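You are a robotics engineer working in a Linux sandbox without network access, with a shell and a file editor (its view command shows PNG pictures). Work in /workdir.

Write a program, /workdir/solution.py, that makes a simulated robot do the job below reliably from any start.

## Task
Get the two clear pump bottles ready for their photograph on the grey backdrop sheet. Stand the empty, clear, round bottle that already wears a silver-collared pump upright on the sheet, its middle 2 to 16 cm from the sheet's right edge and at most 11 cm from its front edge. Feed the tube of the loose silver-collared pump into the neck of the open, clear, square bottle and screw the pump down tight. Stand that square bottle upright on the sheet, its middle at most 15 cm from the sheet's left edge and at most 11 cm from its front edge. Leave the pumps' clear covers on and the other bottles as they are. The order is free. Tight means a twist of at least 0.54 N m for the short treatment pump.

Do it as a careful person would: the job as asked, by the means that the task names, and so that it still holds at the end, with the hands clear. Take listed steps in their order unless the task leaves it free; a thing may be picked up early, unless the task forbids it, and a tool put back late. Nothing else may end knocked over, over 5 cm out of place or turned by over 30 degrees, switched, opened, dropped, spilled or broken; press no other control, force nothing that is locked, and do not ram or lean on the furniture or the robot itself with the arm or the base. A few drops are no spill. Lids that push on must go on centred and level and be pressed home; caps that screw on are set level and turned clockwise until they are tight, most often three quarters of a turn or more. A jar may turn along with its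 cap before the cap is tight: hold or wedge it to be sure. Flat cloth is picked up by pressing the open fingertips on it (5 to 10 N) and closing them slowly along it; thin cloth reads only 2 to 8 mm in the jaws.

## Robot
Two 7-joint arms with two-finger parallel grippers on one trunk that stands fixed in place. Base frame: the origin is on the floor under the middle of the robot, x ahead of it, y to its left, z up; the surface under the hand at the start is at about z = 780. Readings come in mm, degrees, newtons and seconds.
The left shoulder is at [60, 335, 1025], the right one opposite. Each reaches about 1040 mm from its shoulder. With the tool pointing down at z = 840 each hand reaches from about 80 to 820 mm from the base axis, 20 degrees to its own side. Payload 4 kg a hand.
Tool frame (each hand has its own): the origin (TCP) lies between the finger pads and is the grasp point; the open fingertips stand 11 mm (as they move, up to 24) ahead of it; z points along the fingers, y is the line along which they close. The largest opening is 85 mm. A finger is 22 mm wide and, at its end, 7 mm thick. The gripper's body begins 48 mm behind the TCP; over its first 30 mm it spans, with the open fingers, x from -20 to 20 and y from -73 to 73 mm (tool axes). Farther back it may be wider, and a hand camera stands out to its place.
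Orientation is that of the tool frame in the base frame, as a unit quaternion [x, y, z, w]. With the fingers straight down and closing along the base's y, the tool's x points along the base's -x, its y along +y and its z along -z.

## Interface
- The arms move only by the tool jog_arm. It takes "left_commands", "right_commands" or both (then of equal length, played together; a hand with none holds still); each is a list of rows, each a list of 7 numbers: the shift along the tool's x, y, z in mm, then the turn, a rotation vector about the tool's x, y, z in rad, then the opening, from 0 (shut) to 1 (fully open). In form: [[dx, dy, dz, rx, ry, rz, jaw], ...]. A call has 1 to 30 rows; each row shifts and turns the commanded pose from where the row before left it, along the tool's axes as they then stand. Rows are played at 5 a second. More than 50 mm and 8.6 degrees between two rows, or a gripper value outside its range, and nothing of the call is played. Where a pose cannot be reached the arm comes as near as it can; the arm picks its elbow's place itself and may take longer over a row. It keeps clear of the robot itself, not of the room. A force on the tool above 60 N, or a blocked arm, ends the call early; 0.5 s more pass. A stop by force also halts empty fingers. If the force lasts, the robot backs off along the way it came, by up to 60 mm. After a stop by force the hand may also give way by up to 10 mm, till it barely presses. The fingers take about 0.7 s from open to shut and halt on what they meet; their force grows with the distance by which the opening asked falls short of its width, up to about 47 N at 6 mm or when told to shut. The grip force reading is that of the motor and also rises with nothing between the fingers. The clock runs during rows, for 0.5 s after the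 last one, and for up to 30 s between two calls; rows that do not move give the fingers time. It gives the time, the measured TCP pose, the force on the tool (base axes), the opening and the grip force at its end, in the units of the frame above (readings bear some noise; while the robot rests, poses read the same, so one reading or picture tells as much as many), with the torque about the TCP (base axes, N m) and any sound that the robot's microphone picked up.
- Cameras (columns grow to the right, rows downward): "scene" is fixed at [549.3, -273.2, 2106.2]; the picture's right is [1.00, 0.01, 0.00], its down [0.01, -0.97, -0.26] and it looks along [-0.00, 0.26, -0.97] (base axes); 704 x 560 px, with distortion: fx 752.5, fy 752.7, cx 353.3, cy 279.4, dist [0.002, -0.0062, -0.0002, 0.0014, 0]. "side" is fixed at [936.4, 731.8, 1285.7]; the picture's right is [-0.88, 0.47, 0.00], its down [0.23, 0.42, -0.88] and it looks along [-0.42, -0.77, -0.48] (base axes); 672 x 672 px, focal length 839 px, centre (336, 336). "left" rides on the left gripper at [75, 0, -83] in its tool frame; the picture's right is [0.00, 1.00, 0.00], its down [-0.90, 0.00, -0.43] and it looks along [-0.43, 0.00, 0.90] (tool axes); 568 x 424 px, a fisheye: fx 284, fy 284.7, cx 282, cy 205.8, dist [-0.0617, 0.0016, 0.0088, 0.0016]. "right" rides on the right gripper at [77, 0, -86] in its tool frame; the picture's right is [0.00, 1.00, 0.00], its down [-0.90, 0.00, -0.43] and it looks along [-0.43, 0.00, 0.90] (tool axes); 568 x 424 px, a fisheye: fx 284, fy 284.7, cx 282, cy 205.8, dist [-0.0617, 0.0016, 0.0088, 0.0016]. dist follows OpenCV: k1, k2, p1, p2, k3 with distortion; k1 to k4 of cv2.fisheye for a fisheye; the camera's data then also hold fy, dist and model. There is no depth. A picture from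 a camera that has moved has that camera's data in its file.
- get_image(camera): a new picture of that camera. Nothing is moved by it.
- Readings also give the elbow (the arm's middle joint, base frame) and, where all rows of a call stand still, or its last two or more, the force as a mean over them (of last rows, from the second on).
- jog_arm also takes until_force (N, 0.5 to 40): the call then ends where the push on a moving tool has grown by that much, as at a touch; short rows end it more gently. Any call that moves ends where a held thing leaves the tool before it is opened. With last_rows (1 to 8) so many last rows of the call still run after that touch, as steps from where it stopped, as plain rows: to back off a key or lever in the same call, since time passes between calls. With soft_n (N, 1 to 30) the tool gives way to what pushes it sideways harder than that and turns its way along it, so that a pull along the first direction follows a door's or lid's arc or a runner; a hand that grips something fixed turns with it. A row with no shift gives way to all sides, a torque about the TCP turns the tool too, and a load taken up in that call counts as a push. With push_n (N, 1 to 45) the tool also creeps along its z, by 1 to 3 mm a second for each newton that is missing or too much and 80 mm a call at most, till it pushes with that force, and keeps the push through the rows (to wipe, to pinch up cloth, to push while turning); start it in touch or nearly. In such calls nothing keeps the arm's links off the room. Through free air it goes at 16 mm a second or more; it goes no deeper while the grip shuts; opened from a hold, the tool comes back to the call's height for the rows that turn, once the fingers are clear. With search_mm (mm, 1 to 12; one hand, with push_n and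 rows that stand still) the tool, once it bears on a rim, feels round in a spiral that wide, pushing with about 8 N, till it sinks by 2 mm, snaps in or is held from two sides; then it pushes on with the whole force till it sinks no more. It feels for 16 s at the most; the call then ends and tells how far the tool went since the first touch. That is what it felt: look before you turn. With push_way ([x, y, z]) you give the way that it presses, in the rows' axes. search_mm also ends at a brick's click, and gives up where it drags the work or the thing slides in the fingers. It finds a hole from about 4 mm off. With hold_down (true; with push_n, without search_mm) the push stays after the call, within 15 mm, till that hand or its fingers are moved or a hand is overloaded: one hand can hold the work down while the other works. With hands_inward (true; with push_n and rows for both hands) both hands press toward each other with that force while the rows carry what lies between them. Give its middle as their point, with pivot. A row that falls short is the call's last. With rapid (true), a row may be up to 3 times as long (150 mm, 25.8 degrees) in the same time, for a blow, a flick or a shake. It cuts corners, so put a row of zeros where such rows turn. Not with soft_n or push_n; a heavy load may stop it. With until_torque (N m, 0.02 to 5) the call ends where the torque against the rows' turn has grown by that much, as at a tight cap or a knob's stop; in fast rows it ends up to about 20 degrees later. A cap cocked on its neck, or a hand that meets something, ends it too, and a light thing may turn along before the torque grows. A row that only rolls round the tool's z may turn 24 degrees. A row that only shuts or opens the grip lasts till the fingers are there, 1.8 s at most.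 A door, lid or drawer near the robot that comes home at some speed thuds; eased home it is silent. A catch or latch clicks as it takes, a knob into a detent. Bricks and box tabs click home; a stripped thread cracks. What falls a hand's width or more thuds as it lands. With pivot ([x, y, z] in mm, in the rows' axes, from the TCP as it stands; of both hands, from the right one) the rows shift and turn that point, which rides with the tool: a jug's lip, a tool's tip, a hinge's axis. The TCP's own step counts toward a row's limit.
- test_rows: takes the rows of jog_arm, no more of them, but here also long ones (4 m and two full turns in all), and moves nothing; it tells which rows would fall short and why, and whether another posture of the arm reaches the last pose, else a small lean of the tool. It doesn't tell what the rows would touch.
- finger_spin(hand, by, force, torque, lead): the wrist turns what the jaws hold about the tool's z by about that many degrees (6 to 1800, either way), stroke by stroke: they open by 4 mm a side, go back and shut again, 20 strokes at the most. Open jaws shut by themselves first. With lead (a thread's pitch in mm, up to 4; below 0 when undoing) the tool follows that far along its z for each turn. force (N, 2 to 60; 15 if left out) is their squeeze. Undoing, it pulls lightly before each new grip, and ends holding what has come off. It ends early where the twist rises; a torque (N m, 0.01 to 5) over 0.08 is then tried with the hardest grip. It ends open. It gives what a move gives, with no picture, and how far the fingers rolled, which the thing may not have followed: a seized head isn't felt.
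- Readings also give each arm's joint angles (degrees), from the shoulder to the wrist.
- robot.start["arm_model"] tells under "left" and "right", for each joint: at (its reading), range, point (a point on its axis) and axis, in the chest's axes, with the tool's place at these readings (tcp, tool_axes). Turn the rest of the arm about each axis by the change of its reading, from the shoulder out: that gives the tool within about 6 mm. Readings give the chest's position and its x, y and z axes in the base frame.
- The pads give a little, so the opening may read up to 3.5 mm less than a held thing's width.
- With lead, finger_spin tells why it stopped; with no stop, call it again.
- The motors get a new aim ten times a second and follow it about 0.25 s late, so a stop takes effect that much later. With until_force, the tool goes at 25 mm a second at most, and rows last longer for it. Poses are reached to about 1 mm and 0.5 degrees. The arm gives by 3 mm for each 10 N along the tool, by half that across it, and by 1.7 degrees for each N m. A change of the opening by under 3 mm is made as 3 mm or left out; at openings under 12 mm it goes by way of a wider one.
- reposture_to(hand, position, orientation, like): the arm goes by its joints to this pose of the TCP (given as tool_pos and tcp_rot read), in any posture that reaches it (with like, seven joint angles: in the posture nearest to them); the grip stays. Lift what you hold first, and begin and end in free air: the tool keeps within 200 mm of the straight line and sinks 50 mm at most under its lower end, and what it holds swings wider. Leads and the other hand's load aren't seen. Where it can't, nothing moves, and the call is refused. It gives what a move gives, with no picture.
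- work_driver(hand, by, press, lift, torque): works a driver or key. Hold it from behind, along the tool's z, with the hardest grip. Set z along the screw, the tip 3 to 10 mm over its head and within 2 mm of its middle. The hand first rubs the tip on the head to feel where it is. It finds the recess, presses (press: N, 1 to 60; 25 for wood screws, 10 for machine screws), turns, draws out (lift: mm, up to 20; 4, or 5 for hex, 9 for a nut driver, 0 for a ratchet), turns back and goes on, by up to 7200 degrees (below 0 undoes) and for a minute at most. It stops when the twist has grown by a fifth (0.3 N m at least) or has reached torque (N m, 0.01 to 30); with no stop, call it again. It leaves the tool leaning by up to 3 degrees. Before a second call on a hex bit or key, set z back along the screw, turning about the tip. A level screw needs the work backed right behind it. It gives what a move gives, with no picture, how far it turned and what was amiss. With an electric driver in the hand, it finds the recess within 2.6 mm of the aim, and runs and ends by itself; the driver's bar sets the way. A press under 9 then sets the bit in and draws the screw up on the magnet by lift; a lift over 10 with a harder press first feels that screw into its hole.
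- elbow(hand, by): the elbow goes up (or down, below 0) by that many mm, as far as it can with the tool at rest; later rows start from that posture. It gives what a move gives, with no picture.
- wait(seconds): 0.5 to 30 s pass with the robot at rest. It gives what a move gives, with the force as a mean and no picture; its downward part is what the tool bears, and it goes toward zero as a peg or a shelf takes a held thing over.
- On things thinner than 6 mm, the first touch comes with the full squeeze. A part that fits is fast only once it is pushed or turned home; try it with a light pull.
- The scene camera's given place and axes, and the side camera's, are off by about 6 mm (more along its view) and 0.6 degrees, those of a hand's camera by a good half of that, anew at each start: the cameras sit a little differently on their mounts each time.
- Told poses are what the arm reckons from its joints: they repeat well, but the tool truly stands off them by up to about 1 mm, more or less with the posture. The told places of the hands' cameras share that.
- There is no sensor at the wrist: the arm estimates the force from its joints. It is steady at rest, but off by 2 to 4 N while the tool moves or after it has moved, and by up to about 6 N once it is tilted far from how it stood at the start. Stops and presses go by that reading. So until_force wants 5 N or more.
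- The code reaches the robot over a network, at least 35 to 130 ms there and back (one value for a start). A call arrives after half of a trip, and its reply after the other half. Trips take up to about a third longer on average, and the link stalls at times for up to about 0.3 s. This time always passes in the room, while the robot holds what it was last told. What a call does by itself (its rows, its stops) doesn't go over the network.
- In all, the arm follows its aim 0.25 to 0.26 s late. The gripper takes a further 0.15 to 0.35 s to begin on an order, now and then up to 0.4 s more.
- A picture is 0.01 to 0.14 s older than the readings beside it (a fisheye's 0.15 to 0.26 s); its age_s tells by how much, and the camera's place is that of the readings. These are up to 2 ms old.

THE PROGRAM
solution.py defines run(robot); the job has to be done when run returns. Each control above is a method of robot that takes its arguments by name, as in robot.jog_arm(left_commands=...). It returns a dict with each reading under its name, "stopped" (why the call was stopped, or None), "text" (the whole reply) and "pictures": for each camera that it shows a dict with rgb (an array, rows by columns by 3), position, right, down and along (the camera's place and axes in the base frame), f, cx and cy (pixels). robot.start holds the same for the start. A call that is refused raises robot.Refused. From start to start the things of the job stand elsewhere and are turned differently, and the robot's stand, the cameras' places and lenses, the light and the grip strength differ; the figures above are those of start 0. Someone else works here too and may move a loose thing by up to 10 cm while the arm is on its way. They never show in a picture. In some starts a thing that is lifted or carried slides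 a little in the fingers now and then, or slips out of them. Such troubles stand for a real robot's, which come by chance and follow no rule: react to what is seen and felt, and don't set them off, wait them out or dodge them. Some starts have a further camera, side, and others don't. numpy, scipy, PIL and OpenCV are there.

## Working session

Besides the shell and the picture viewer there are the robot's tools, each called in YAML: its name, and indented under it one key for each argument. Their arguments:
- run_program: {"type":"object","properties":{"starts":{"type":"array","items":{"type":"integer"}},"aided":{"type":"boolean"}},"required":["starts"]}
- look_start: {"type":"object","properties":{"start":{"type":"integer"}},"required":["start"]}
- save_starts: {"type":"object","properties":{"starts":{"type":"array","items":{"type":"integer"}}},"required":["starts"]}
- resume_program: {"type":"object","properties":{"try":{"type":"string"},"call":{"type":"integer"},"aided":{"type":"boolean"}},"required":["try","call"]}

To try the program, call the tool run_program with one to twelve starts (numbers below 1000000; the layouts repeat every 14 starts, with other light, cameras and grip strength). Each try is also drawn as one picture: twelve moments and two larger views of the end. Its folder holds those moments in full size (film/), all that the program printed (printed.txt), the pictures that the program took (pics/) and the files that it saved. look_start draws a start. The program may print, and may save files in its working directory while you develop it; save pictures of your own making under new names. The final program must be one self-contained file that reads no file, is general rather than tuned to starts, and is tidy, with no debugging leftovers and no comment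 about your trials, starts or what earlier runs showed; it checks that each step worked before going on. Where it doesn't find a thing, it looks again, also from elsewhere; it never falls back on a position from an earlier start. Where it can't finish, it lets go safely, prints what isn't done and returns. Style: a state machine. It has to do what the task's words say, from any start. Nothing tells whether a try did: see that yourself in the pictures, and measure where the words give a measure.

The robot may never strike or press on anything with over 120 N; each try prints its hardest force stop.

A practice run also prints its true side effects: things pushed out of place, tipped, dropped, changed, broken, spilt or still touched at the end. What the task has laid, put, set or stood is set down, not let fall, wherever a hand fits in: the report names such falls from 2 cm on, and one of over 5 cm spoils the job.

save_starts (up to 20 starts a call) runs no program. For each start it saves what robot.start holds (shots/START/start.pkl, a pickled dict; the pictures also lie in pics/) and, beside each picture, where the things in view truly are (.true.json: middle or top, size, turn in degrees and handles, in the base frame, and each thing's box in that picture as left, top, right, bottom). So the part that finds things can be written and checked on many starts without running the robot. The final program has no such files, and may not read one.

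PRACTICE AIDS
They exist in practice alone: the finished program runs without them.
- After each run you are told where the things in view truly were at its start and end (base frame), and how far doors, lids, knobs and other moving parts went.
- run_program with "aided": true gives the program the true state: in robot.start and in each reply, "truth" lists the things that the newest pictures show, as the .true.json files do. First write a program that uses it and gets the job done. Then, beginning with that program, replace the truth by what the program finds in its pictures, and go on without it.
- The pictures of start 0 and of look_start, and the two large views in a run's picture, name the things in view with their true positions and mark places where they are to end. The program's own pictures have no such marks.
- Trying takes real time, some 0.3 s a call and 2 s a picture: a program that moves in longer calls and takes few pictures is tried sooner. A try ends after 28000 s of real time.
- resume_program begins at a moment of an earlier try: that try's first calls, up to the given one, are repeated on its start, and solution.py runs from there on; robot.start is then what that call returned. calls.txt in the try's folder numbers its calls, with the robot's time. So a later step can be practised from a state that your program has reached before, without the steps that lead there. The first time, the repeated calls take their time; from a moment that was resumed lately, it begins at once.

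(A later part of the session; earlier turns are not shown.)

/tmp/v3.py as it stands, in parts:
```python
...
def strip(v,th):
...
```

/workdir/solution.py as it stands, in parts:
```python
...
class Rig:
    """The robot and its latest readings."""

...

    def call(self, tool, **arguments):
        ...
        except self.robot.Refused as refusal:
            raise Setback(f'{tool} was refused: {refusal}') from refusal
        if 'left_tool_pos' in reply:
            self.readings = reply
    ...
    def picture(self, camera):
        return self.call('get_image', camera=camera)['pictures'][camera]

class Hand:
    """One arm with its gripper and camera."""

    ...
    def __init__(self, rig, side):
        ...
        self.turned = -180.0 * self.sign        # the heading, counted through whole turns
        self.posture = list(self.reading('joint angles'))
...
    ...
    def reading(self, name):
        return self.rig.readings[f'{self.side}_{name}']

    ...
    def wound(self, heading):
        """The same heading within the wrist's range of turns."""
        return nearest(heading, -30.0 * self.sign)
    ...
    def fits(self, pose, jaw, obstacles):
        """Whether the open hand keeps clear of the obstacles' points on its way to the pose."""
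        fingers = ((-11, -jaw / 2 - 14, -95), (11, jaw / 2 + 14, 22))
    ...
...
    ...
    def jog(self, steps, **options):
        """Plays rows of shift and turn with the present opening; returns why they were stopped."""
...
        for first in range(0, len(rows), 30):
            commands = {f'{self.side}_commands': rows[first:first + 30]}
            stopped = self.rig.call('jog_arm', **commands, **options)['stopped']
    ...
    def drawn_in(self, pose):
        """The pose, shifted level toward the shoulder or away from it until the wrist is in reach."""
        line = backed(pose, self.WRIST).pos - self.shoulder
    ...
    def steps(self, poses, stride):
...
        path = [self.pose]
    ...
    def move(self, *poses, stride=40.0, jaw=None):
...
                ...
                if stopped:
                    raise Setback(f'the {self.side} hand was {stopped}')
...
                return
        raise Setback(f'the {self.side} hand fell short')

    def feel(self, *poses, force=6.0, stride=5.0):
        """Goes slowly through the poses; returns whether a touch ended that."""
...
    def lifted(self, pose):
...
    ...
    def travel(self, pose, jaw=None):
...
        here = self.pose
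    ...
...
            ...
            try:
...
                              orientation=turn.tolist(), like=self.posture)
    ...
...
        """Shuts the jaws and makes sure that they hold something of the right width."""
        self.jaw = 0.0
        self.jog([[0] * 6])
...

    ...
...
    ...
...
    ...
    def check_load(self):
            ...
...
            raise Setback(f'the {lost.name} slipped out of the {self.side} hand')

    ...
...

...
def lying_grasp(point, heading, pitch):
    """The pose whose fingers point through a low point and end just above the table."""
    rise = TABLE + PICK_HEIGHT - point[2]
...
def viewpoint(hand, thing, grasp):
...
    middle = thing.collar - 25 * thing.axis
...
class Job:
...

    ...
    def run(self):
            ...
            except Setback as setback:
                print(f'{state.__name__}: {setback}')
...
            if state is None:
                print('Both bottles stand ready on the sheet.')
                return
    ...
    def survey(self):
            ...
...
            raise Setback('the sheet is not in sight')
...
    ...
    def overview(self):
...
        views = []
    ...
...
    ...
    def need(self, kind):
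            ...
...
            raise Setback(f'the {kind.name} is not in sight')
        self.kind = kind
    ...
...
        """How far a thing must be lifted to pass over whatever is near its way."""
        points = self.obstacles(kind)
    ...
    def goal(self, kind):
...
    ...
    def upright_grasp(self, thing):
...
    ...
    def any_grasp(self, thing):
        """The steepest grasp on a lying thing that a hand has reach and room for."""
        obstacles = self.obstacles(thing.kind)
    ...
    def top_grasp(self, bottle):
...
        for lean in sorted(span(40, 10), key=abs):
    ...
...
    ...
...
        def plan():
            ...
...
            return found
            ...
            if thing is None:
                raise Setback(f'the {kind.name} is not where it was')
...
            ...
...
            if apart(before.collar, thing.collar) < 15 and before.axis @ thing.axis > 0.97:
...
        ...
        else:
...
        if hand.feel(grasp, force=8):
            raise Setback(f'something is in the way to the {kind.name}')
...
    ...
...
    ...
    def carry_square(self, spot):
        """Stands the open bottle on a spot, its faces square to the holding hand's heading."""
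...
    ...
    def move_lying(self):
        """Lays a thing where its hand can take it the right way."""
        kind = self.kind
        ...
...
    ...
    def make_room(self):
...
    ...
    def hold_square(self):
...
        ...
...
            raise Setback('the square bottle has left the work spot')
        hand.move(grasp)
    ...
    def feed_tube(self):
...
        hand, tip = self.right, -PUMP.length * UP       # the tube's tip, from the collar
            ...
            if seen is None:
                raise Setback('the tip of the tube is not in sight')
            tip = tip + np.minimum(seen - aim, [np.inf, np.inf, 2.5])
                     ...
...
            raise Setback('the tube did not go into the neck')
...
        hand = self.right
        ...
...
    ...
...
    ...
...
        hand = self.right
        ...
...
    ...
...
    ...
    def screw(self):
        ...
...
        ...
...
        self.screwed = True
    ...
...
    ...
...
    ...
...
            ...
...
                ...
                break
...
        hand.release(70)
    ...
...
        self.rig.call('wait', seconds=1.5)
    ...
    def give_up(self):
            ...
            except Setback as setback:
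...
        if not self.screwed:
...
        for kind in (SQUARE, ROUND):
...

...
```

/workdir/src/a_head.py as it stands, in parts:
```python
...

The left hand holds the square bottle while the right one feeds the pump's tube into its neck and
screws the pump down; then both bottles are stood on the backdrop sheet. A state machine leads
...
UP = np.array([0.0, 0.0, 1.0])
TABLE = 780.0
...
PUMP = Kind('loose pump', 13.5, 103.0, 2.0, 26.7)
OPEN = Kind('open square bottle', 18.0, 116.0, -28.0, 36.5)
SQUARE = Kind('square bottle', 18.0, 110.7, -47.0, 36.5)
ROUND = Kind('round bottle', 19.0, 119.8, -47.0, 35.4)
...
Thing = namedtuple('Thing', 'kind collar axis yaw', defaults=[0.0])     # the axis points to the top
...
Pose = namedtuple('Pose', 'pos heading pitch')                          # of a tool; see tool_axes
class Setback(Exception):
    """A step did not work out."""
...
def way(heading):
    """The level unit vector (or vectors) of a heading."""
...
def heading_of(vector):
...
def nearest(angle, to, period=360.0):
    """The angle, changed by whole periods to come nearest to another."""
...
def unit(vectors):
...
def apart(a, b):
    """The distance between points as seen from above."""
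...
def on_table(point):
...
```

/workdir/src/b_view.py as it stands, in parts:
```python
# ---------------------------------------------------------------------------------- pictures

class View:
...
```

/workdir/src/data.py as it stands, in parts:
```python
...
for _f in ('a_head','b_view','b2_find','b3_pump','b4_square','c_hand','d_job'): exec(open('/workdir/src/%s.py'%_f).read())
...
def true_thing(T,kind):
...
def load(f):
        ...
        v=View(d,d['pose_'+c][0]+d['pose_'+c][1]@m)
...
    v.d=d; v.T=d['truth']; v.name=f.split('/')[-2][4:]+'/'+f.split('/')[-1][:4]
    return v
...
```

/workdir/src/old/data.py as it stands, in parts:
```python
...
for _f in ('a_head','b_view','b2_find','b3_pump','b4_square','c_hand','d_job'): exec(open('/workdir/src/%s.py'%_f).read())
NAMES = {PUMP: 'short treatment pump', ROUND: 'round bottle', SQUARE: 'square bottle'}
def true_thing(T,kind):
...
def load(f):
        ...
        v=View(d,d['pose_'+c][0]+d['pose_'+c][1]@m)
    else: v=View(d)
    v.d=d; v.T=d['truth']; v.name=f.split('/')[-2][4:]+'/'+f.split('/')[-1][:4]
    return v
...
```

```bash
cd /workdir/src
cat > c_hand.py <<'E'
# ------------------------------------------------------------------------------------- hands

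class Rig:
    """The robot and its latest readings."""

    def __init__(self, robot):
        self.robot = robot
        self.readings = robot.start

    def call(self, tool, **arguments):
        try:
            reply = getattr(self.robot, tool)(**arguments)
        except self.robot.Refused as refusal:
            raise Setback(f'{tool} was refused: {refusal}') from refusal
        if 'left_tool_pos' in reply:
            self.readings = reply
        return reply

    def picture(self, camera):
        return self.call('get_image', camera=camera)['pictures'][camera]


class Hand:
    """One arm with its gripper and camera."""

    WIDEST = 85.0
    UPPER_ARM, FOREARM = 421.0, 314.0
    WRIST = 309.5               # behind the TCP
    REACH = (275.0, 705.0)      # of the wrist from the shoulder
    # The room that the hand takes behind its fingers: lowest and highest tool coordinates.
    BODY = (((-40, -73, -95), (40, 73, -35)), ((-54, -50, -330), (97, 50, -85)))

    def __init__(self, rig, side):
        self.rig, self.side = rig, side
        self.sign = 1 if side == 'left' else -1
        self.shoulder = np.array([60.0, 335.0 * self.sign, 1025.0])
        self.turned = -180.0 * self.sign        # the heading, counted through whole turns
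        self.posture = list(self.reading('joint angles'))
        self.jaw = self.WIDEST
        self.load = None                        # a Thing in the tool frame
        self.origin = None                      # the pose in which the load was taken
        picture = rig.robot.start['pictures'].get(side) or rig.picture(side)
        self.camera = camera_mount(picture, self.pos, self.axes)

    # Where it is and what it can do

    def reading(self, name):
        return self.rig.readings[f'{self.side}_{name}']

    @property
    def pos(self):
        return np.array(self.reading('tool_pos'), float)

    @property
    def axes(self):
        return Rotation.from_quat(self.reading('tcp_rot')).as_matrix()

    @property
    def pose(self):
        _, y, z = self.axes.T
        heading = nearest(heading_of(y) + 90, self.turned)
        return Pose(self.pos, heading, math.degrees(math.atan2(-z[2], z @ way(heading))))

    def wound(self, heading):
        """The same heading within the wrist's range of turns."""
        return nearest(heading, -30.0 * self.sign)

    def reaches(self, pose):
        line = backed(pose, self.WRIST).pos - self.shoulder
        distance = np.linalg.norm(line)
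        if not self.REACH[0] < distance < self.REACH[1] or abs(pose.heading + 30 * self.sign) > 167:
            return False
        slack = math.acos((distance ** 2 + self.FOREARM ** 2 - self.UPPER_ARM ** 2)
                          / (2 * distance * self.FOREARM))
        bend = math.acos(np.clip(unit(line) @ tool_axes(pose.heading, pose.pitch)[:, 2], -1, 1))
        return math.degrees(bend - slack) < 110

    def fits(self, pose, jaw, obstacles):
        """Whether the open hand keeps clear of the obstacles' points on its way to the pose."""
        fingers = ((-11, -jaw / 2 - 14, -95), (11, jaw / 2 + 14, 22))
        local = (obstacles - pose.pos) @ tool_axes(pose.heading, pose.pitch)
        return not any(np.all((local > np.subtract(low, 4)) & (local < np.add(high, 4)), 1).any()
                       for low, high in (fingers, *self.BODY))

    def look(self):
        return View(self.rig.picture(self.side), self.pos + self.axes @ self.camera)

    def station(self, number=0, pitch=88.0):
        """One of three high poses, on its own side, from which the hand overlooks the table."""
        x, y, height = ((490, 160, 380), (550, 280, 330), (440, 120, 330))[number % 3]
        camera = np.array([x, y * self.sign - 20, TABLE + height])
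        return holding(camera, self.camera, -180.0 * self.sign, pitch)

    # Moving

    def jog(self, steps, **options):
        """Plays rows of shift and turn with the present opening; returns why they were stopped."""
        rows = [[*map(float, step), self.jaw / self.WIDEST] for step in steps]
        for first in range(0, len(rows), 30):
            commands = {f'{self.side}_commands': rows[first:first + 30]}
            stopped = self.rig.call('jog_arm', **commands, **options)['stopped']
            self.turned = self.pose.heading
            self.check_load()
            if stopped:
                return stopped
        return None

    def drawn_in(self, pose):
        """The pose, shifted level toward the shoulder or away from it until the wrist is in reach."""
        line = backed(pose, self.WRIST).pos - self.shoulder
        least, most = np.sqrt(np.maximum(np.square(self.REACH) - line[2] ** 2, 0))
        level = apart(line, 0)
        return shifted(pose, (np.clip(level, least, most) - level) * unit(line * [1, 1, 0]))

    def steps(self, poses, stride):
        """The shifts and turns that lead through the poses, at most `stride` a row."""
        path = [self.pose]
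        for pose in poses:
            here, turn = path[-1], np.subtract(pose[1:], path[-1][1:])
            count = math.ceil(max(np.linalg.norm(pose.pos - here.pos) / stride, np.linalg.norm(turn) / 8, 1))
            path += [Pose(here.pos + share * (pose.pos - here.pos), *(here[1:] + share * turn))
                     for share in np.arange(1, count + 1) / count]
        steps, pos, axes = [], self.pos, self.axes
        for pose in map(self.drawn_in, path[1:]):
            turn = Rotation.from_matrix(axes.T @ tool_axes(pose.heading, pose.pitch))
            parts = math.ceil(max(np.linalg.norm(pose.pos - pos) / 48, turn.magnitude() / 0.148, 1))
            for _ in range(parts):
                steps.append([*(pose.pos - pos) @ axes / parts, *turn.as_rotvec() / parts])
                axes = axes @ Rotation.from_rotvec(turn.as_rotvec() / parts).as_matrix()
            pos = pose.pos
        return steps

    def move(self, *poses, stride=40.0, jaw=None):
        """Goes through the poses in free air, and makes sure that it has come to the last."""
        self.jaw = self.jaw if jaw is None else jaw
        for path, tolerance in ((poses, 3.0), (poses[-1:], 6.0)):
            steps = self.steps(path, stride) + [[0] * 6]
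            for first in range(0, len(steps), 20):
                stopped = self.jog(steps[first:first + 20])
                if stopped:
                    raise Setback(f'the {self.side} hand was {stopped}')
            if np.linalg.norm(self.pos - poses[-1].pos) < tolerance:
                return
        raise Setback(f'the {self.side} hand fell short')

    def feel(self, *poses, force=6.0, stride=5.0):
        """Goes slowly through the poses; returns whether a touch ended that."""
        return self.jog(self.steps(poses, stride), until_force=force) is not None

    def lifted(self, pose):
        """The pose at a height where the hand and its load clear all that stands on the table."""
        rise = max(TABLE + (255 if self.load else 215) - pose.pos[2], 0)
        return self.drawn_in(Pose(pose.pos + rise * UP, pose.heading, min(pose.pitch, 90)))

    def travel(self, pose, jaw=None):
        """Goes to a pose; unless that is close by, over the top of everything."""
        here = self.pose
        close = apart(here.pos, pose.pos) < 25 and abs(here.heading - pose.heading) < 20
        self.move(*([] if close else [self.lifted(here), self.lifted(pose)]), pose, jaw=jaw)

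    def go_home(self, number=0):
        """Goes to a station, and there into a posture like the first if the wrist has flipped."""
        here, home, joints = self.lifted(self.pose), self.station(number), self.reading('joint angles')
        if joints[5] < 30 or abs(joints[4]) > 70:
            self.jog(self.steps([here, Pose(home.pos - [60, 0, 30], here.heading, 70.0)], 40))
            turn = Rotation.from_matrix(tool_axes(home.heading, home.pitch)).as_quat()
            try:
                self.rig.call('reposture_to', hand=self.side, position=home.pos.tolist(),
                              orientation=turn.tolist(), like=self.posture)
                self.turned = home.heading
            except Setback as setback:
                print(setback)
        self.move(self.lifted(self.pose))
        self.move(home, jaw=self.WIDEST)

    # Holding

    def shut(self, gap, name):
        """Shuts the jaws and makes sure that they hold something of the right width."""
        self.jaw = 0.0
        self.jog([[0] * 6])
        if abs(self.reading('finger_gap') - gap) > 3:
            raise Setback(f'the {self.side} hand missed the {name}')

    def grasp(self, thing, gap=None):
        self.shut(gap or thing.kind.gap, thing.kind.name)
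        self.origin = self.pose
        self.note(thing)

    def note(self, thing):
        """Notes how a thing sits in the jaws, which centre it between them."""
        self.load = Thing(thing.kind, (thing.collar - self.pos) @ self.axes * [1, 0, 1],
                          unit(thing.axis @ self.axes * [1, 0, 1]))

    def held(self):
        return Thing(self.load.kind, self.pos + self.axes @ self.load.collar, self.axes @ self.load.axis)

    def upright(self, collar, heading):
        """The pose in which the load is upright with its collar at a point."""
        pitch = math.degrees(math.atan2(-self.load.axis[2], self.load.axis[0]))
        return holding(collar, self.load.collar, heading, pitch)

    def check_load(self):
        if self.load and self.reading('finger_gap') < 15:
            lost, self.load = self.load.kind, None
            raise Setback(f'the {lost.name} slipped out of the {self.side} hand')

    def release(self, jaw):
        self.load, self.jaw = None, jaw
        self.jog([[0] * 6])

    def touch_down(self, pose):
        """Lowers the load until the table bears it, about at the pose."""
        if not self.feel(shifted(pose, -18 * UP), force=5.0, stride=3.0):
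            raise Setback(f'the {self.load.kind.name} did not meet the table')

    def put_back(self):
        """Sets any load down where it was taken, and opens."""
        if self.load:
            self.travel(shifted(self.origin, 10 * UP))
            self.touch_down(self.origin)
        self.release(max(self.jaw, 60))


E
cat > d_job.py <<'E'
# --------------------------------------------------------------------------------------- job

HOLD_HEADING = -70.0    # of the left hand on the square bottle
FEED_HEADING = 30.0     # of the right hand on the pump
PICK_PITCH = 110.0      # what is picked up lying at this pitch stands upright at 90 less
PICK_HEIGHT = 27.0      # of the TCP over the table, with the fingertips just clear of it
JAW = 62.0              # the opening with which a hand comes to a thing


def lying_grasp(point, heading, pitch):
    """The pose whose fingers point through a low point and end just above the table."""
    rise = TABLE + PICK_HEIGHT - point[2]
    return backed(Pose(point, heading, pitch), rise / math.sin(math.radians(pitch)))


def viewpoint(hand, thing, grasp):
    """A pose on the way to a grasp from which the camera sees all of the thing."""
    middle = thing.collar - 25 * thing.axis
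    for pitch in range(int(min(grasp.pitch, 90)), 14, -5):
        sight = unit(way(grasp.heading) * math.tan(math.radians(82 - pitch)) - UP)
        pose = holding(middle - 200 * sight, hand.camera, grasp.heading, pitch)
        if hand.reaches(pose):
            return pose
    return backed(grasp, 90)


class Job:
    """The state machine: each state is a method that returns the next one. A state that finds
    that its step has not worked raises a Setback, which leads to `recover`."""

    MOST_SETBACKS = 14
    MOST_STATES = 100

    def __init__(self, robot):
        self.rig = Rig(robot)
        self.left, self.right = Hand(self.rig, 'left'), Hand(self.rig, 'right')
        self.sheet = None
        self.seen = {}          # the things as last seen, by kind
        self.known = {}         # the same, with those that the last survey missed
        self.clutter = np.zeros((0, 3))
        self.misses = 0         # of surveys; each sends the hands to other stations
        self.kind = None        # what the present step is about
        self.neck = None        # of the square bottle while it is held for its pump
        self.backdrop = None    # the left camera's view of that, without the pump
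        self.reseatings = 0
        self.screwed = False

    def run(self):
        state, setbacks = self.survey, 0
        for _ in range(self.MOST_STATES):
            try:
                state = state()
            except Setback as setback:
                print(f'{state.__name__}: {setback}')
                state, setbacks = self.recover, setbacks + 1
            if state is None:
                print('Both bottles stand ready on the sheet.')
                return
            if setbacks > self.MOST_SETBACKS:
                break
        self.give_up()

    # Looking and deciding

    def survey(self):
        views = self.overview()
        self.sheet = self.sheet or find_sheet(views)
        if self.sheet is None:
            self.misses += 1
            raise Setback('the sheet is not in sight')
        self.known.update(self.seen)
        self.seen = self.find_things(views)
        self.clutter = find_clutter(views, self.sheet, self.seen.values())
        if not self.screwed:
            self.need(OPEN)
            return self.fetch_square if self.upright_grasp(self.need(PUMP)) else self.move_lying
        for kind in (SQUARE, ROUND):
            thing = self.need(kind)
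            if not is_standing(thing):
                return self.stand_lying if self.upright_grasp(thing) else self.move_lying
            if not self.in_place(thing):
                return self.move_standing
        return None

    def overview(self):
        """A near and a far view of the table from each hand."""
        views = []
        for hand in sorted((self.left, self.right), key=lambda hand: hand.sign * hand.pos[1]):
            hand.go_home(self.misses)
        for hand in (self.left, self.right):
            views.append(hand.look())
            hand.move(hand.station(self.misses, 116.0))
            views.append(hand.look())
        return views

    def find_things(self, views):
        """The things of the job, by kind. The loose pump is told from the round bottle by its
        lack of walls, and the two finished bottles from each other by where they were."""
        def misfit(kind, thing):
            if thing is None:
                return 0.0
            if not self.screwed:
                return (walls(views, thing) - 0.06) * (1 if kind == PUMP else -1)
            return apart(thing.collar, self.known[kind].collar) if kind in self.known else 150.0

        low = (self.sheet.front - 290, self.sheet.right - 90)
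        high = (self.sheet.front + 240, self.sheet.left + 30)
        kinds, pair = (SQUARE if self.screwed else PUMP, ROUND), (find_pumps(views, low, high) + [None] * 2)[:2]
        pair = min(pair, pair[::-1], key=lambda order: sum(map(misfit, kinds, order)))
        things = [best_view(views, resting(kind, thing.collar, thing.axis))[1]
                  for kind, thing in zip(kinds, pair) if thing]
        if not self.screwed:
            things += find_open(views, low, (self.sheet.front + 120, high[1]))
        return {thing.kind: thing for thing in things}

    def need(self, kind):
        if kind not in self.seen:
            self.misses += 1
            raise Setback(f'the {kind.name} is not in sight')
        self.kind = kind
        return self.seen[kind]

    def obstacles(self, but):
        return np.vstack([self.clutter, *(surface(thing) for kind, thing in self.seen.items() if kind != but)])

    def headroom(self, kind, start, end, margin=35.0):
        """How far a thing must be lifted to pass over whatever is near its way."""
        points = self.obstacles(kind)
        near = apart(points[:, None], np.linspace(start, end, 40)).min(1) < margin
        return 12.0 + points[near, 2].max(initial=TABLE) - TABLE

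    def work_spot(self):
        return np.array([np.clip(self.sheet.front - 100, 555, 575), 30.0, TABLE])

    def goal(self, kind):
        """Where a bottle's collar is to end: in the middle of its zone, if there is room."""
        y = self.sheet.left - 82 if kind == SQUARE else self.sheet.right + 87
        middle = np.array([self.sheet.front + 58, y, TABLE + kind.length])
        spots = middle + grid(span(24, 12), span(40, 10), [0])
        room = apart(spots[:, None], self.obstacles(kind)).min(1, initial=55)
        return spots[np.argmax(room - 0.1 * apart(spots, middle))]

    def in_place(self, thing):
        x, y, _ = thing.collar
        inward = self.sheet.left - y if thing.kind == SQUARE else y - self.sheet.right
        return is_standing(thing) and 24 < x - self.sheet.front < 98 and 32 < inward < 138

    # Plans for a grasp: each gives the hand and its pose, or None

    def upright_grasp(self, thing):
        """A grasp on a lying thing with which it can be turned upright. The loose pump must also
        lie clear of the hand that will be holding the bottle."""
        hand, across = self.left if thing.kind == SQUARE else self.right, np.cross(thing.axis, UP)
        sweep = [thing.collar + along * thing.axis + aside * across
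                 for along, aside in ((-110, 0), (-20, 72), (-20, -72), (160, 60), (160, -60))]
        if thing.kind == PUMP and max(point[1] for point in sweep) > self.work_spot()[1] - 40:
            return None
        pose = lying_grasp(grip_point(thing), hand.wound(heading_of(thing.axis)), PICK_PITCH)
        if hand.reaches(backed(pose, 62)) and hand.reaches(pose):
            return (hand, pose) if hand.fits(pose, JAW, self.obstacles(thing.kind)) else None
        return None

    def any_grasp(self, thing):
        """The steepest grasp on a lying thing that a hand has reach and room for."""
        obstacles = self.obstacles(thing.kind)
        for hand in (self.left, self.right) if thing.kind == SQUARE else (self.right, self.left):
            for pitch, turn in grid(range(90, 29, -5), (0, 180)):
                pose = lying_grasp(grip_point(thing), hand.wound(heading_of(thing.axis) + turn), pitch)
                if hand.reaches(backed(pose, 62)) and hand.reaches(pose) and hand.fits(pose, JAW, obstacles):
                    return hand, pose
        return None

    def top_grasp(self, bottle):
        """A grasp from above on two faces of the open bottle."""
        for lean in sorted(span(40, 10), key=abs):
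            pose = Pose(grip_point(bottle), nearest(bottle.yaw, -145, 90), 90 + lean)
            if self.left.reaches(backed(pose, 62)):
                return self.left, pose
        return None

    def collar_grasp(self, bottle):
        """A slanting grasp on the collar of a standing bottle."""
        hand = self.left if bottle.kind == SQUARE else self.right
        pose = holding(bottle.collar, 8 * UP, heading_of(bottle.collar - hand.shoulder), 30.0)
        return (hand, pose) if hand.reaches(pose) else None

    # Taking and moving things

    def take(self, kind, planner, gap=None):
        """Comes to a thing, looking until it is seen to stay put, and grips it; returns the hand."""
        def plan():
            found = planner(self.seen[kind])
            if found is None:
                raise Setback(f'the {kind.name} cannot be taken where it is')
            return found

        hand, grasp = plan()
        for attempt in range(5):
            before = self.seen[kind]
            hand.travel(viewpoint(hand, before, grasp), jaw=JAW)
            thing = find_again(hand.look(), before)
            if thing is None:
                raise Setback(f'the {kind.name} is not where it was')
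            self.seen[kind] = thing
            chosen, grasp = plan()
            if chosen is not hand:
                raise Setback(f'the {kind.name} now needs the other hand')
            if apart(before.collar, thing.collar) < 15 and before.axis @ thing.axis > 0.97:
                hand.travel(backed(grasp, 62)) if abs(hand.pose.heading - grasp.heading) > 30 else hand.move(backed(grasp, 62))
                if attempt > 1 or still_there(hand.look(), thing):
                    break
        else:
            raise Setback(f'the {kind.name} does not stay put')
        hand.move(backed(grasp, 36))
        if hand.feel(grasp, force=8):
            raise Setback(f'something is in the way to the {kind.name}')
        hand.grasp(thing, gap)
        return hand

    def carry(self, hand, rest):
        """Takes the load low over the table to a pose and sets it down there."""
        here = hand.pose
        lift = self.headroom(hand.load.kind, here.pos, rest.pos) * UP
        hand.move(shifted(here, lift), shifted(rest, lift), shifted(rest, 10 * UP), stride=22)
        hand.touch_down(rest)
        self.seen[hand.load.kind] = hand.held()
        hand.release(JAW)
        hand.move(hand.drawn_in(shifted(rest, 75 * UP)))

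    def carry_square(self, spot):
        """Stands the open bottle on a spot, its faces square to the holding hand's heading."""
        hand = self.take(OPEN, self.top_grasp)
        self.carry(hand, Pose(spot + (OPEN.length + OPEN.grip) * UP, HOLD_HEADING - 90, hand.pose.pitch))

    def move_lying(self):
        """Lays a thing where its hand can take it the right way."""
        kind = self.kind
        if kind == PUMP and self.any_grasp(self.seen[kind]) is None:
            return self.make_room
        hand = self.take(kind, self.any_grasp)
        side, thing, choices = 1 if kind == SQUARE else -1, self.seen[kind], []
        headings = (180, 140, 100) if kind == PUMP else (-20 * side, 180, -90 * side)
        for heading, x, y in grid(headings, (550, 490), (170, 230, 110, 290)):
            laid = resting(kind, np.array([x, side * y, 0]) - kind.grip * way(heading), way(heading))
            turned = hand.wound(hand.pose.heading + heading - heading_of(thing.axis))
            rest = lying_grasp(grip_point(laid), turned, hand.pose.pitch)
            room = apart(surface(laid)[:, None], self.obstacles(kind)).min(initial=99)
            if room > 25 and hand.reaches(rest) and hand.fits(rest, JAW, self.obstacles(kind)):
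                choices.append((self.upright_grasp(laid) is not None, rest))
        if not choices:
            raise Setback(f'there is no room to lay the {kind.name}')
        self.carry(hand, max(choices, key=score_of)[1])
        return self.survey

    def make_room(self):
        """Takes the open bottle away from the pump."""
        y = self.seen[PUMP].collar[1]
        self.carry_square(np.array([self.work_spot()[0], y + (200 if y < 120 else -200), TABLE]))
        return self.survey

    # Joining the pump to the square bottle

    def fetch_square(self):
        self.carry_square(self.work_spot())
        return self.hold_square

    def hold_square(self):
        """Grips the bottle from the side. With the grasp that brought it, that centres it both ways."""
        hand, foot, ahead = self.left, self.work_spot(), way(HOLD_HEADING)
        grasp = Pose(foot - 5 * ahead + 55 * UP, HOLD_HEADING, 10.0)
        hand.move(Pose(foot - 70 * ahead + 170 * UP, HOLD_HEADING, 60.0),
                  shifted(grasp, 15 * UP - 50 * ahead), jaw=70)
        fit, bottle = fit_open(hand.look(), foot, 9.0)
        if fit < 2.3 or abs((bottle.collar - foot) @ ahead) > 6:
            raise Setback('the square bottle has left the work spot')
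        hand.move(grasp)
        hand.grasp(resting(OPEN, foot, UP))
        self.seen[OPEN] = hand.held()
        self.neck, self.backdrop = self.seen[OPEN].collar, hand.look()
        return self.fetch_pump

    def fetch_pump(self):
        hand = self.take(PUMP, self.upright_grasp)
        hand.move(shifted(hand.pose, 60 * UP), hand.upright(self.neck + [0, -110, 130], FEED_HEADING + 20))
        return self.feed_tube

    def feed_tube(self):
        """Brings the tip of the bent tube over the neck by sight, and lowers it into the bottle."""
        hand, tip = self.right, -PUMP.length * UP       # the tube's tip, from the collar
        for height in (16, 6, 6, 6, 6):
            aim = self.neck + height * UP
            hand.move(hand.upright(aim - tip, FEED_HEADING))
            seen = find_tip(self.left.look(), self.backdrop, hand.look(), aim)
            if seen is None:
                raise Setback('the tip of the tube is not in sight')
            tip = tip + np.minimum(seen - aim, [np.inf, np.inf, 2.5])
            if height < 10 and apart(seen, aim) < 2.5 and seen[2] < aim[2] + 4:
                break
        hand.move(hand.upright(aim - tip, FEED_HEADING))
        if hand.feel(hand.upright(self.neck - 14 * UP - tip, FEED_HEADING),
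                     hand.upright(self.neck + (17 - PUMP.length - tip[2]) * UP, FEED_HEADING)):
            raise Setback('the tube did not go into the neck')
        return self.seat_pump

    def seat_pump(self):
        """Levels and centres the collar as its tube tells, and feels it onto the neck."""
        hand = self.right
        fit, pump = fit_tube(self.left.look(), hand.held(), way(FEED_HEADING))
        if fit < 0.35:
            raise Setback('the tube is not seen in the bottle')
        hand.note(pump)
        hand.move(hand.upright(np.array([*self.neck[:2], pump.collar[2]]), FEED_HEADING))
        self.press_pump()
        hand.move(backed(hand.pose, 50),
                  Pose(self.neck + 85 * UP - 50 * way(FEED_HEADING), FEED_HEADING + 30, 60.0),
                  Pose(self.neck + 75 * UP, FEED_HEADING + 90, 90.0))
        return self.screw

    def press_pump(self):
        self.right.jog([[0] * 6] * 3, push_n=8, search_mm=4, push_way=(-UP @ self.right.axes).tolist())
        self.right.release(50)

    def collar_height(self):
        """How far the collar's middle is above the neck's rim: about 9 when it rests on the rim,
        -1 when it is seated and -6 when it is tight. None if it is not seen sitting level."""
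        fit, pump = fit_upright(self.left.look(), Thing(PUMP, self.neck + 2 * UP, UP), HOLD_HEADING, (11, 3, 3, 4))
        return pump.collar[2] - self.neck[2] if fit > 2.5 else None

    def tube_is_in(self):
        fit, _ = fit_tube(self.left.look(), Thing(PUMP, self.neck + 5 * UP, UP), way(HOLD_HEADING + 90))
        return fit > 0.35

    def grip_collar(self, height, heading):
        """Takes the collar on the neck from above, reaching down past the cover."""
        hand = self.right
        hand.travel(Pose(self.neck + 75 * UP, heading, 90.0), jaw=50)
        if hand.feel(Pose(self.neck + (height + 16.5) * UP, heading, 90.0), force=8):
            raise Setback('something is in the way to the collar')
        hand.shut(PUMP.gap, 'collar')

    def leave_collar(self):
        self.right.release(50)
        self.right.move(Pose(self.neck + 75 * UP, self.right.pose.heading, 90.0))

    def spin(self, by, **options):
        reply = self.rig.call('finger_spin', hand='right', by=by, force=25, lead=math.copysign(3.2, by), **options)
        self.right.turned = self.right.pose.heading
        return reply['stopped'] or ''

    def screw(self):
        before = self.collar_height()
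        if before is None or before > 3:
            return self.reseat
        self.grip_collar(before, FEED_HEADING + 90)
        tight = 'torque asked' in (self.spin(1080, torque=0.7) or self.spin(720, torque=0.7))
        self.leave_collar()
        after = self.collar_height()
        if after is None or after > max(before - 2.5, -4.2):
            return self.unscrew
        if not tight:
            raise Setback('the pump did not come tight')
        self.screwed = True
        self.seen[SQUARE] = resting(SQUARE, self.seen.pop(OPEN).collar, UP)
        del self.seen[PUMP]
        self.left.note(self.seen[SQUARE])
        self.right.move(Pose(self.neck + [-60, -200, 135], 20.0, 90.0))
        self.neck = None
        return self.stand_square

    def unscrew(self):
        """Frees a pump that has not gone down its thread."""
        self.grip_collar(self.collar_height() or 0.0, FEED_HEADING)
        self.spin(-540)
        self.leave_collar()
        return self.reseat

    def reseat(self):
        """Levels a cocked collar by gripping it, each time another way, and feels it onto the neck."""
        if not self.tube_is_in():
            raise Setback('the pump is not on the bottle')
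        height = self.collar_height()
        self.reseatings += 1
        self.grip_collar(11.0 if height is None else height, FEED_HEADING + (20, 90)[self.reseatings % 2])
        self.right.move(shifted(self.right.pose, 3 * UP))
        self.press_pump()
        self.leave_collar()
        return self.screw

    # Standing the bottles

    def stand_square(self):
        hand, goal, collar = self.left, self.goal(SQUARE), self.left.held().collar
        corner = np.array([min(collar[0], self.sheet.front - 40), goal[1] - 20, goal[2]])
        lift = max(self.headroom(SQUARE, collar, corner), self.headroom(SQUARE, corner, goal)) * UP
        hand.move(shifted(hand.pose, lift), hand.upright(corner + lift, -55.0),
                  hand.upright(goal + lift, -40.0), stride=22)
        self.stand(hand, goal)
        return self.survey

    def stand_lying(self):
        hand = self.take(self.kind, self.upright_grasp)
        goal, heading = self.goal(self.kind), -45.0 * hand.sign
        lift = (18 + self.headroom(self.kind, hand.pos, goal)) * UP
        hand.move(shifted(hand.pose, lift + 30 * UP), hand.upright(goal + lift - 40 * way(heading), heading),
                  hand.upright(goal + lift, heading))
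        self.stand(hand, goal)
        return self.survey

    def move_standing(self):
        hand, goal = self.take(self.kind, self.collar_grasp, PUMP.gap), self.goal(self.kind)
        lift = self.headroom(self.kind, hand.pos, goal) * UP
        hand.move(shifted(hand.pose, lift), hand.upright(goal + lift, -45.0 * hand.sign), stride=22)
        self.stand(hand, goal)
        return self.survey

    def stand(self, hand, goal):
        """Sets a bottle down, and lets it go once the other hand has seen that it is upright."""
        other, heading = self.right if hand is self.left else self.left, hand.pose.heading
        facing = heading + 90 * hand.sign
        lookout = holding(on_table(goal) - 260 * way(facing) + 320 * UP, other.camera, facing, 30.0)
        for _ in range(3):
            rest = hand.upright(goal, heading)
            hand.move(shifted(hand.pose, 10 * UP) if hand.pos[2] < rest.pos[2] + 8 else hand.pose,
                      shifted(rest, 14 * UP))
            hand.touch_down(rest)
            hand.origin = hand.pose
            other.move(lookout)
            fit, bottle = fit_upright(other.look(), hand.held(), facing, (8, 14, 0, 14))
            if fit < 3.0 or bottle.axis[2] > math.cos(math.radians(3.0)):
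                break
            hand.note(bottle)
        self.seen[hand.load.kind] = hand.held()
        hand.release(70)
        hand.move(shifted(hand.pose, 15 * UP - 70 * way(heading)))

    # Setbacks

    def recover(self):
        """Lets things come to rest and empties the hands, unless the pump is already on the bottle."""
        self.rig.call('wait', seconds=1.5)
        self.right.put_back()
        self.right.go_home()
        if self.neck is not None and self.left.load and self.tube_is_in():
            return self.screw
        self.left.put_back()
        self.neck = None
        return self.survey

    def give_up(self):
        for hand in (self.right, self.left):
            try:
                hand.put_back()
                hand.go_home()
            except Setback as setback:
                print(f'give_up: {setback}')
        if not self.screwed:
            print('Not done: the pump is not screwed tight onto the square bottle.')
        for kind in (SQUARE, ROUND):
            if kind not in self.seen or not self.in_place(self.seen[kind]):
                print(f'Not done: the {kind.name} was not seen standing in its place.')


def run(robot):
    Job(robot).run()
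E
python3 - <<'E'
s=open('/workdir/src/d_job.py').read()
s=s.replace("hand.travel(backed(grasp, 62)) if abs(hand.pose.heading - grasp.heading) > 30 else hand.move(backed(grasp, 62))","hand.move(backed(grasp, 62))")
s=s.replace("""            hand.move(shifted(hand.pose, 10 * UP) if hand.pos[2] < rest.pos[2] + 8 else hand.pose,
                      shifted(rest, 14 * UP))
""","""            hand.move(shifted(rest, 14 * UP))
""").replace("""            hand.note(bottle)
        self.seen""","""            hand.note(bottle)
        self.seen""")
open('/workdir/src/d_job.py','w').write(s)
E
cat > z_aid.py <<'E'


# ======== development harness (the job itself never reads the truth)
import pickle, time
_log = open('log.txt', 'w'); _truth = {}; _n = [0]; _state = ['start']; _job = [None]; _notes = []
NAMES = {PUMP: 'short treatment pump', ROUND: 'round bottle', SQUARE: 'square bottle', OPEN: 'square bottle'}
np.set_printoptions(precision=1, suppress=True)
def LOG(*a): print(*a, file=_log, flush=True)
def NOTE(*a):
    LOG('!!', *a); _notes.append(' '.join(map(str, a)))
def take_truth(ts):
    for t in ts or []:
        if t['name'] == 'round bottle':
            p = [x for x in ts if x['name'] == 'treatment pump']
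            if p and np.linalg.norm(np.subtract(p[0]['centre'], t['centre'])) > 16: continue
            if not p and (t is not [x for x in ts if x['name'] == 'round bottle'][0] or ('round bottle' in _truth and min(abs(t['yaw'] - y) for y in (1, 2, -179)) < 2)): continue
        _truth[t['name']] = t
_call = Rig.call; _prev = {}
def call(self, tool, **a):
    rep = _call(self, tool, **a); r = self.readings; job = _job[0]
    take_truth(rep.get('truth'))
    if tool == 'get_image':
        _n[0] += 1; d = dict(rep['pictures'][a['camera']]); d['truth'] = dict(_truth); d['cam'] = a['camera']; d['fresh'] = [t['name'] for t in rep.get('truth') or []]
        if job:
            for h in (job.left, job.right):
                d['pose_' + h.side] = (h.pos, h.axes); d['mount_' + h.side] = h.camera; d['gap_' + h.side] = h.reading('finger_gap')
                d['held_' + h.side] = h.load and (h.load.kind.name, *h.held()[1:])
            d['neck'] = job.neck; d['screwed'] = job.screwed; d['seen'] = {k.name: tuple(t[1:]) for k, t in job.seen.items()}
        pickle.dump(d, open('p%03d_%s_%s.pkl' % (_n[0], _state[0], a['camera']), 'wb')); LOG('  pic', _n[0], a['camera'])
    if job:
        for h in (job.left, job.right):
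            if h.side + '_commands' in a or a.get('hand') == h.side:
                p = h.pose
                LOG('t%.0f' % r['time'], h.side[0], p.pos, round(p.heading), round(p.pitch), 'F', h.reading('force'), 'gap', h.reading('finger_gap'), 'J', np.round(h.reading('joint angles')).astype(int).tolist(), (rep['stopped'] or '')[:90], rep.get('heard') or '', rep.get('fingers rolled') or '')
        for name in set(NAMES.values()):
            if name not in _truth: continue
            t = _truth[name]; c = np.array(t['centre'], float)
            h = [h for h in (job.right, job.left) if h.load and NAMES[h.load.kind] == name]
            if h:
                h = h[0]; now = (h.side, (c - h.pos) @ h.axes)
                if tool != 'get_image' and h.side + '_commands' in a: LOG('      in hand', name, np.round(now[1], 1), t['yaw'], t['tilt'])
            else: now = (None, c)
            old = _prev.get(name)
            if old and old[0] == now[0] and np.linalg.norm(old[1] - now[1]) > 7 and not ('pump' in name and (job.screwed or _state[0] == 'screw')):
                NOTE('t%.0f' % r['time'], _state[0], 'SLID' if now[0] else 'MOVED', name, np.round(now[1] - old[1]), 'now', t['centre'], t['yaw'], t['tilt'], 'hands', [int(np.linalg.norm(x.pos - (c if now[0] else old[1]))) for x in (job.left, job.right)])
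            _prev[name] = now
    return rep
Rig.call = call
def _show(x):
    if isinstance(x, Thing): return '%s %s %s%s' % (x.kind.name, x.collar, np.round(x.axis * 57.3), ' %.0f' % x.yaw if x.kind == OPEN else '')
    if isinstance(x, dict): x = list(x.values())
    if isinstance(x, (list, tuple)): return '(' + ', '.join(map(_show, x)) + ')'
    return '%.2f' % x if isinstance(x, float) else str(x)
_depth = [0]
def _spy(name, owner=None):
    f = getattr(owner, name) if owner else globals()[name]
    def g(*a, **k):
        _depth[0] += 1
        try: out = f(*a, **k)
        finally: _depth[0] -= 1
        if _depth[0] == 0 or name in ('walls',) or (_depth[0] == 1 and name in ('fit_upright', 'fit_tube', 'fit_resting')) or (_depth[0] == 1 and name == 'fit_open'): LOG('    ' + name, _show(out), *(['aim', a[3]] if name == 'find_tip' else []))
        return out
    setattr(owner, name, g) if owner else globals().__setitem__(name, g)
for _s in 'find_sheet find_again still_there fit_open fit_upright fit_tube find_tip walls fit_resting find_pumps find_open best_view'.split(): _spy(_s)
for _s in 'find_things collar_height tube_is_in'.split(): _spy(_s, Job)
_trail = []
def _wrap(name):
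    f = getattr(Job, name)
    def g(self):
        _state[0] = name; _job[0] = self; LOG('== ' + name); _trail.append(name)
        try: return f(self)
        except Setback as e: NOTE('t%.0f' % self.rig.readings['time'], name, 'SETBACK', str(e)[:110]); raise
    g.__name__ = name; setattr(Job, name, g)
for _s in 'survey fetch_square hold_square move_lying make_room fetch_pump feed_tube seat_pump screw unscrew reseat stand_square stand_lying move_standing recover'.split(): _wrap(_s)
def run(robot):
    take_truth(robot.start.get('truth'))
    import io, contextlib, traceback
    out = io.StringIO()
    try:
        with contextlib.redirect_stdout(out): Job(robot).run()
    except Exception: print(traceback.format_exc()[-900:])
    for n in _notes[:9]: print(n)
    print(out.getvalue().strip().split('\n')[-1], 't=%.0f' % _job[0].rig.readings['time'], len(_trail), 'states', [s for s in _trail if s in ('reseat', 'unscrew', 'make_room', 'move_standing')])
E
cat > build.sh <<'E'
cd /workdir/src; cat a_head.py b_view.py b2_find.py b3_pump.py b4_square.py c_hand.py d_job.py "$@" > ../solution.py; python3 -m py_compile ../solution.py
E
python3 - <<'E'
s=open('/workdir/src/data.py').read()
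s=s.replace("    else: v=View(d)\n","    else: raise ValueError\n").replace("SQUARE: 'square bottle'}","SQUARE: 'square bottle', OPEN: 'square bottle'}")
open('/workdir/src/data.py','w').write(s)
E
sh build.sh z_aid.py; cat > /tmp/t12.py <<'E'
exec(open('/workdir/src/data.py').read())
np.set_printoptions(precision=0,suppress=True)
for r in ['012_start4','013_start9','013_start14']:
    job=Job.__new__(Job); job.known={}; job.seen={}
    for vs in surveys(r):
        t=time.time(); job.sheet=find_sheet(vs); job.screwed=vs[0].d['screwed']; T=vs[-1].T
        if job.screwed: job.known={SQUARE:Thing(SQUARE,np.array([700,250,0]),UP)}
        F=job.find_things(vs); C=find_clutter(vs,job.sheet,F.values())
        print(vs[0].name,np.subtract(job.sheet,true_sheet(T)),[(k.name[:5],(f.collar-(true_thing(T,k).collar if k!=OPEN else T['square bottle']['centre']))[:2]) for k,f in F.items()],len(C),'%.1fs'%(time.time()-t))
    for pat,k in (('fetch_pump_right',PUMP),('move_lying_right',ROUND),('stand_lying_right',ROUND)):
        v=load(files(pat,r)[0]); th=true_thing(v.T,k); f=find_again(v,th); print('  ',pat,f and f.collar-th.collar,still_there(v,th))
E
python3 /tmp/t12.py
```

```text
start4/p001 [-6.  5.  3.] [('loose', array([-1.,  2.])), ('round', array([-4.,  3.])), ('open ', array([-2.,  0.]))] 2985 3.8s
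start4/p021 [-6.  5.  3.] [('squar', array([-4., -0.])), ('round', array([-4.,  2.]))] 2826 2.0s
start4/p027 [-6.  6.  4.] [('squar', array([-4., -0.])), ('round', array([-3.,  3.]))] 3264 2.0s
start4/p036 [-6.  5.  3.] [('squar', array([-4.,  0.])), ('round', array([-5.,  4.]))] 2952 1.9s
   fetch_pump_right [-1. -0.  0.] True
   move_lying_right [1. 2. 0.] True
   stand_lying_right [2. 2. 1.] True
start9/p001 [-3.  0.  4.] [('loose', array([1., 2.])), ('round', array([-1., -5.])), ('open ', array([0., 2.]))] 2604 3.8s
start9/p021 [-3. -1.  4.] [('squar', array([-2., -4.])), ('round', array([-0., -6.]))] 2721 2.1s
start9/p027 [-4. -1.  4.] [('squar', array([-2., -4.])), ('round', array([ 0., -0.]))] 2724 2.1s
start9/p036 [-3.  0.  4.] [('squar', array([-2., -4.])), ('round', array([-2.,  0.]))] 2538 2.2s
   fetch_pump_right [-0.  0. -0.] True
   move_lying_right [-0. -1.  0.] True
   stand_lying_right [-1. -2.  1.] True
start14/p001 [-3.  5.  4.] [('loose', array([-2., -2.])), ('round', array([2., 1.])), ('open ', array([2., 0.]))] 2454 3.6s
start14/p021 [-4.  5.  3.] [('squar', array([ 0., -0.])), ('round', array([2., 1.]))] 2649 2.0s
start14/p027 [-2.  5.  4.] [('squar', array([0., 0.])), ('round', array([-3., -2.]))] 2079 2.0s
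start14/p036 [-5.  6.  4.] [('squar', array([ 0., -0.])), ('round', array([-6., -1.]))] 2430 1.9s
   fetch_pump_right [-1. -0.  0.] True
   move_lying_right [-1.  1.  0.] True
   stand_lying_right [0. 0. 1.] True
```

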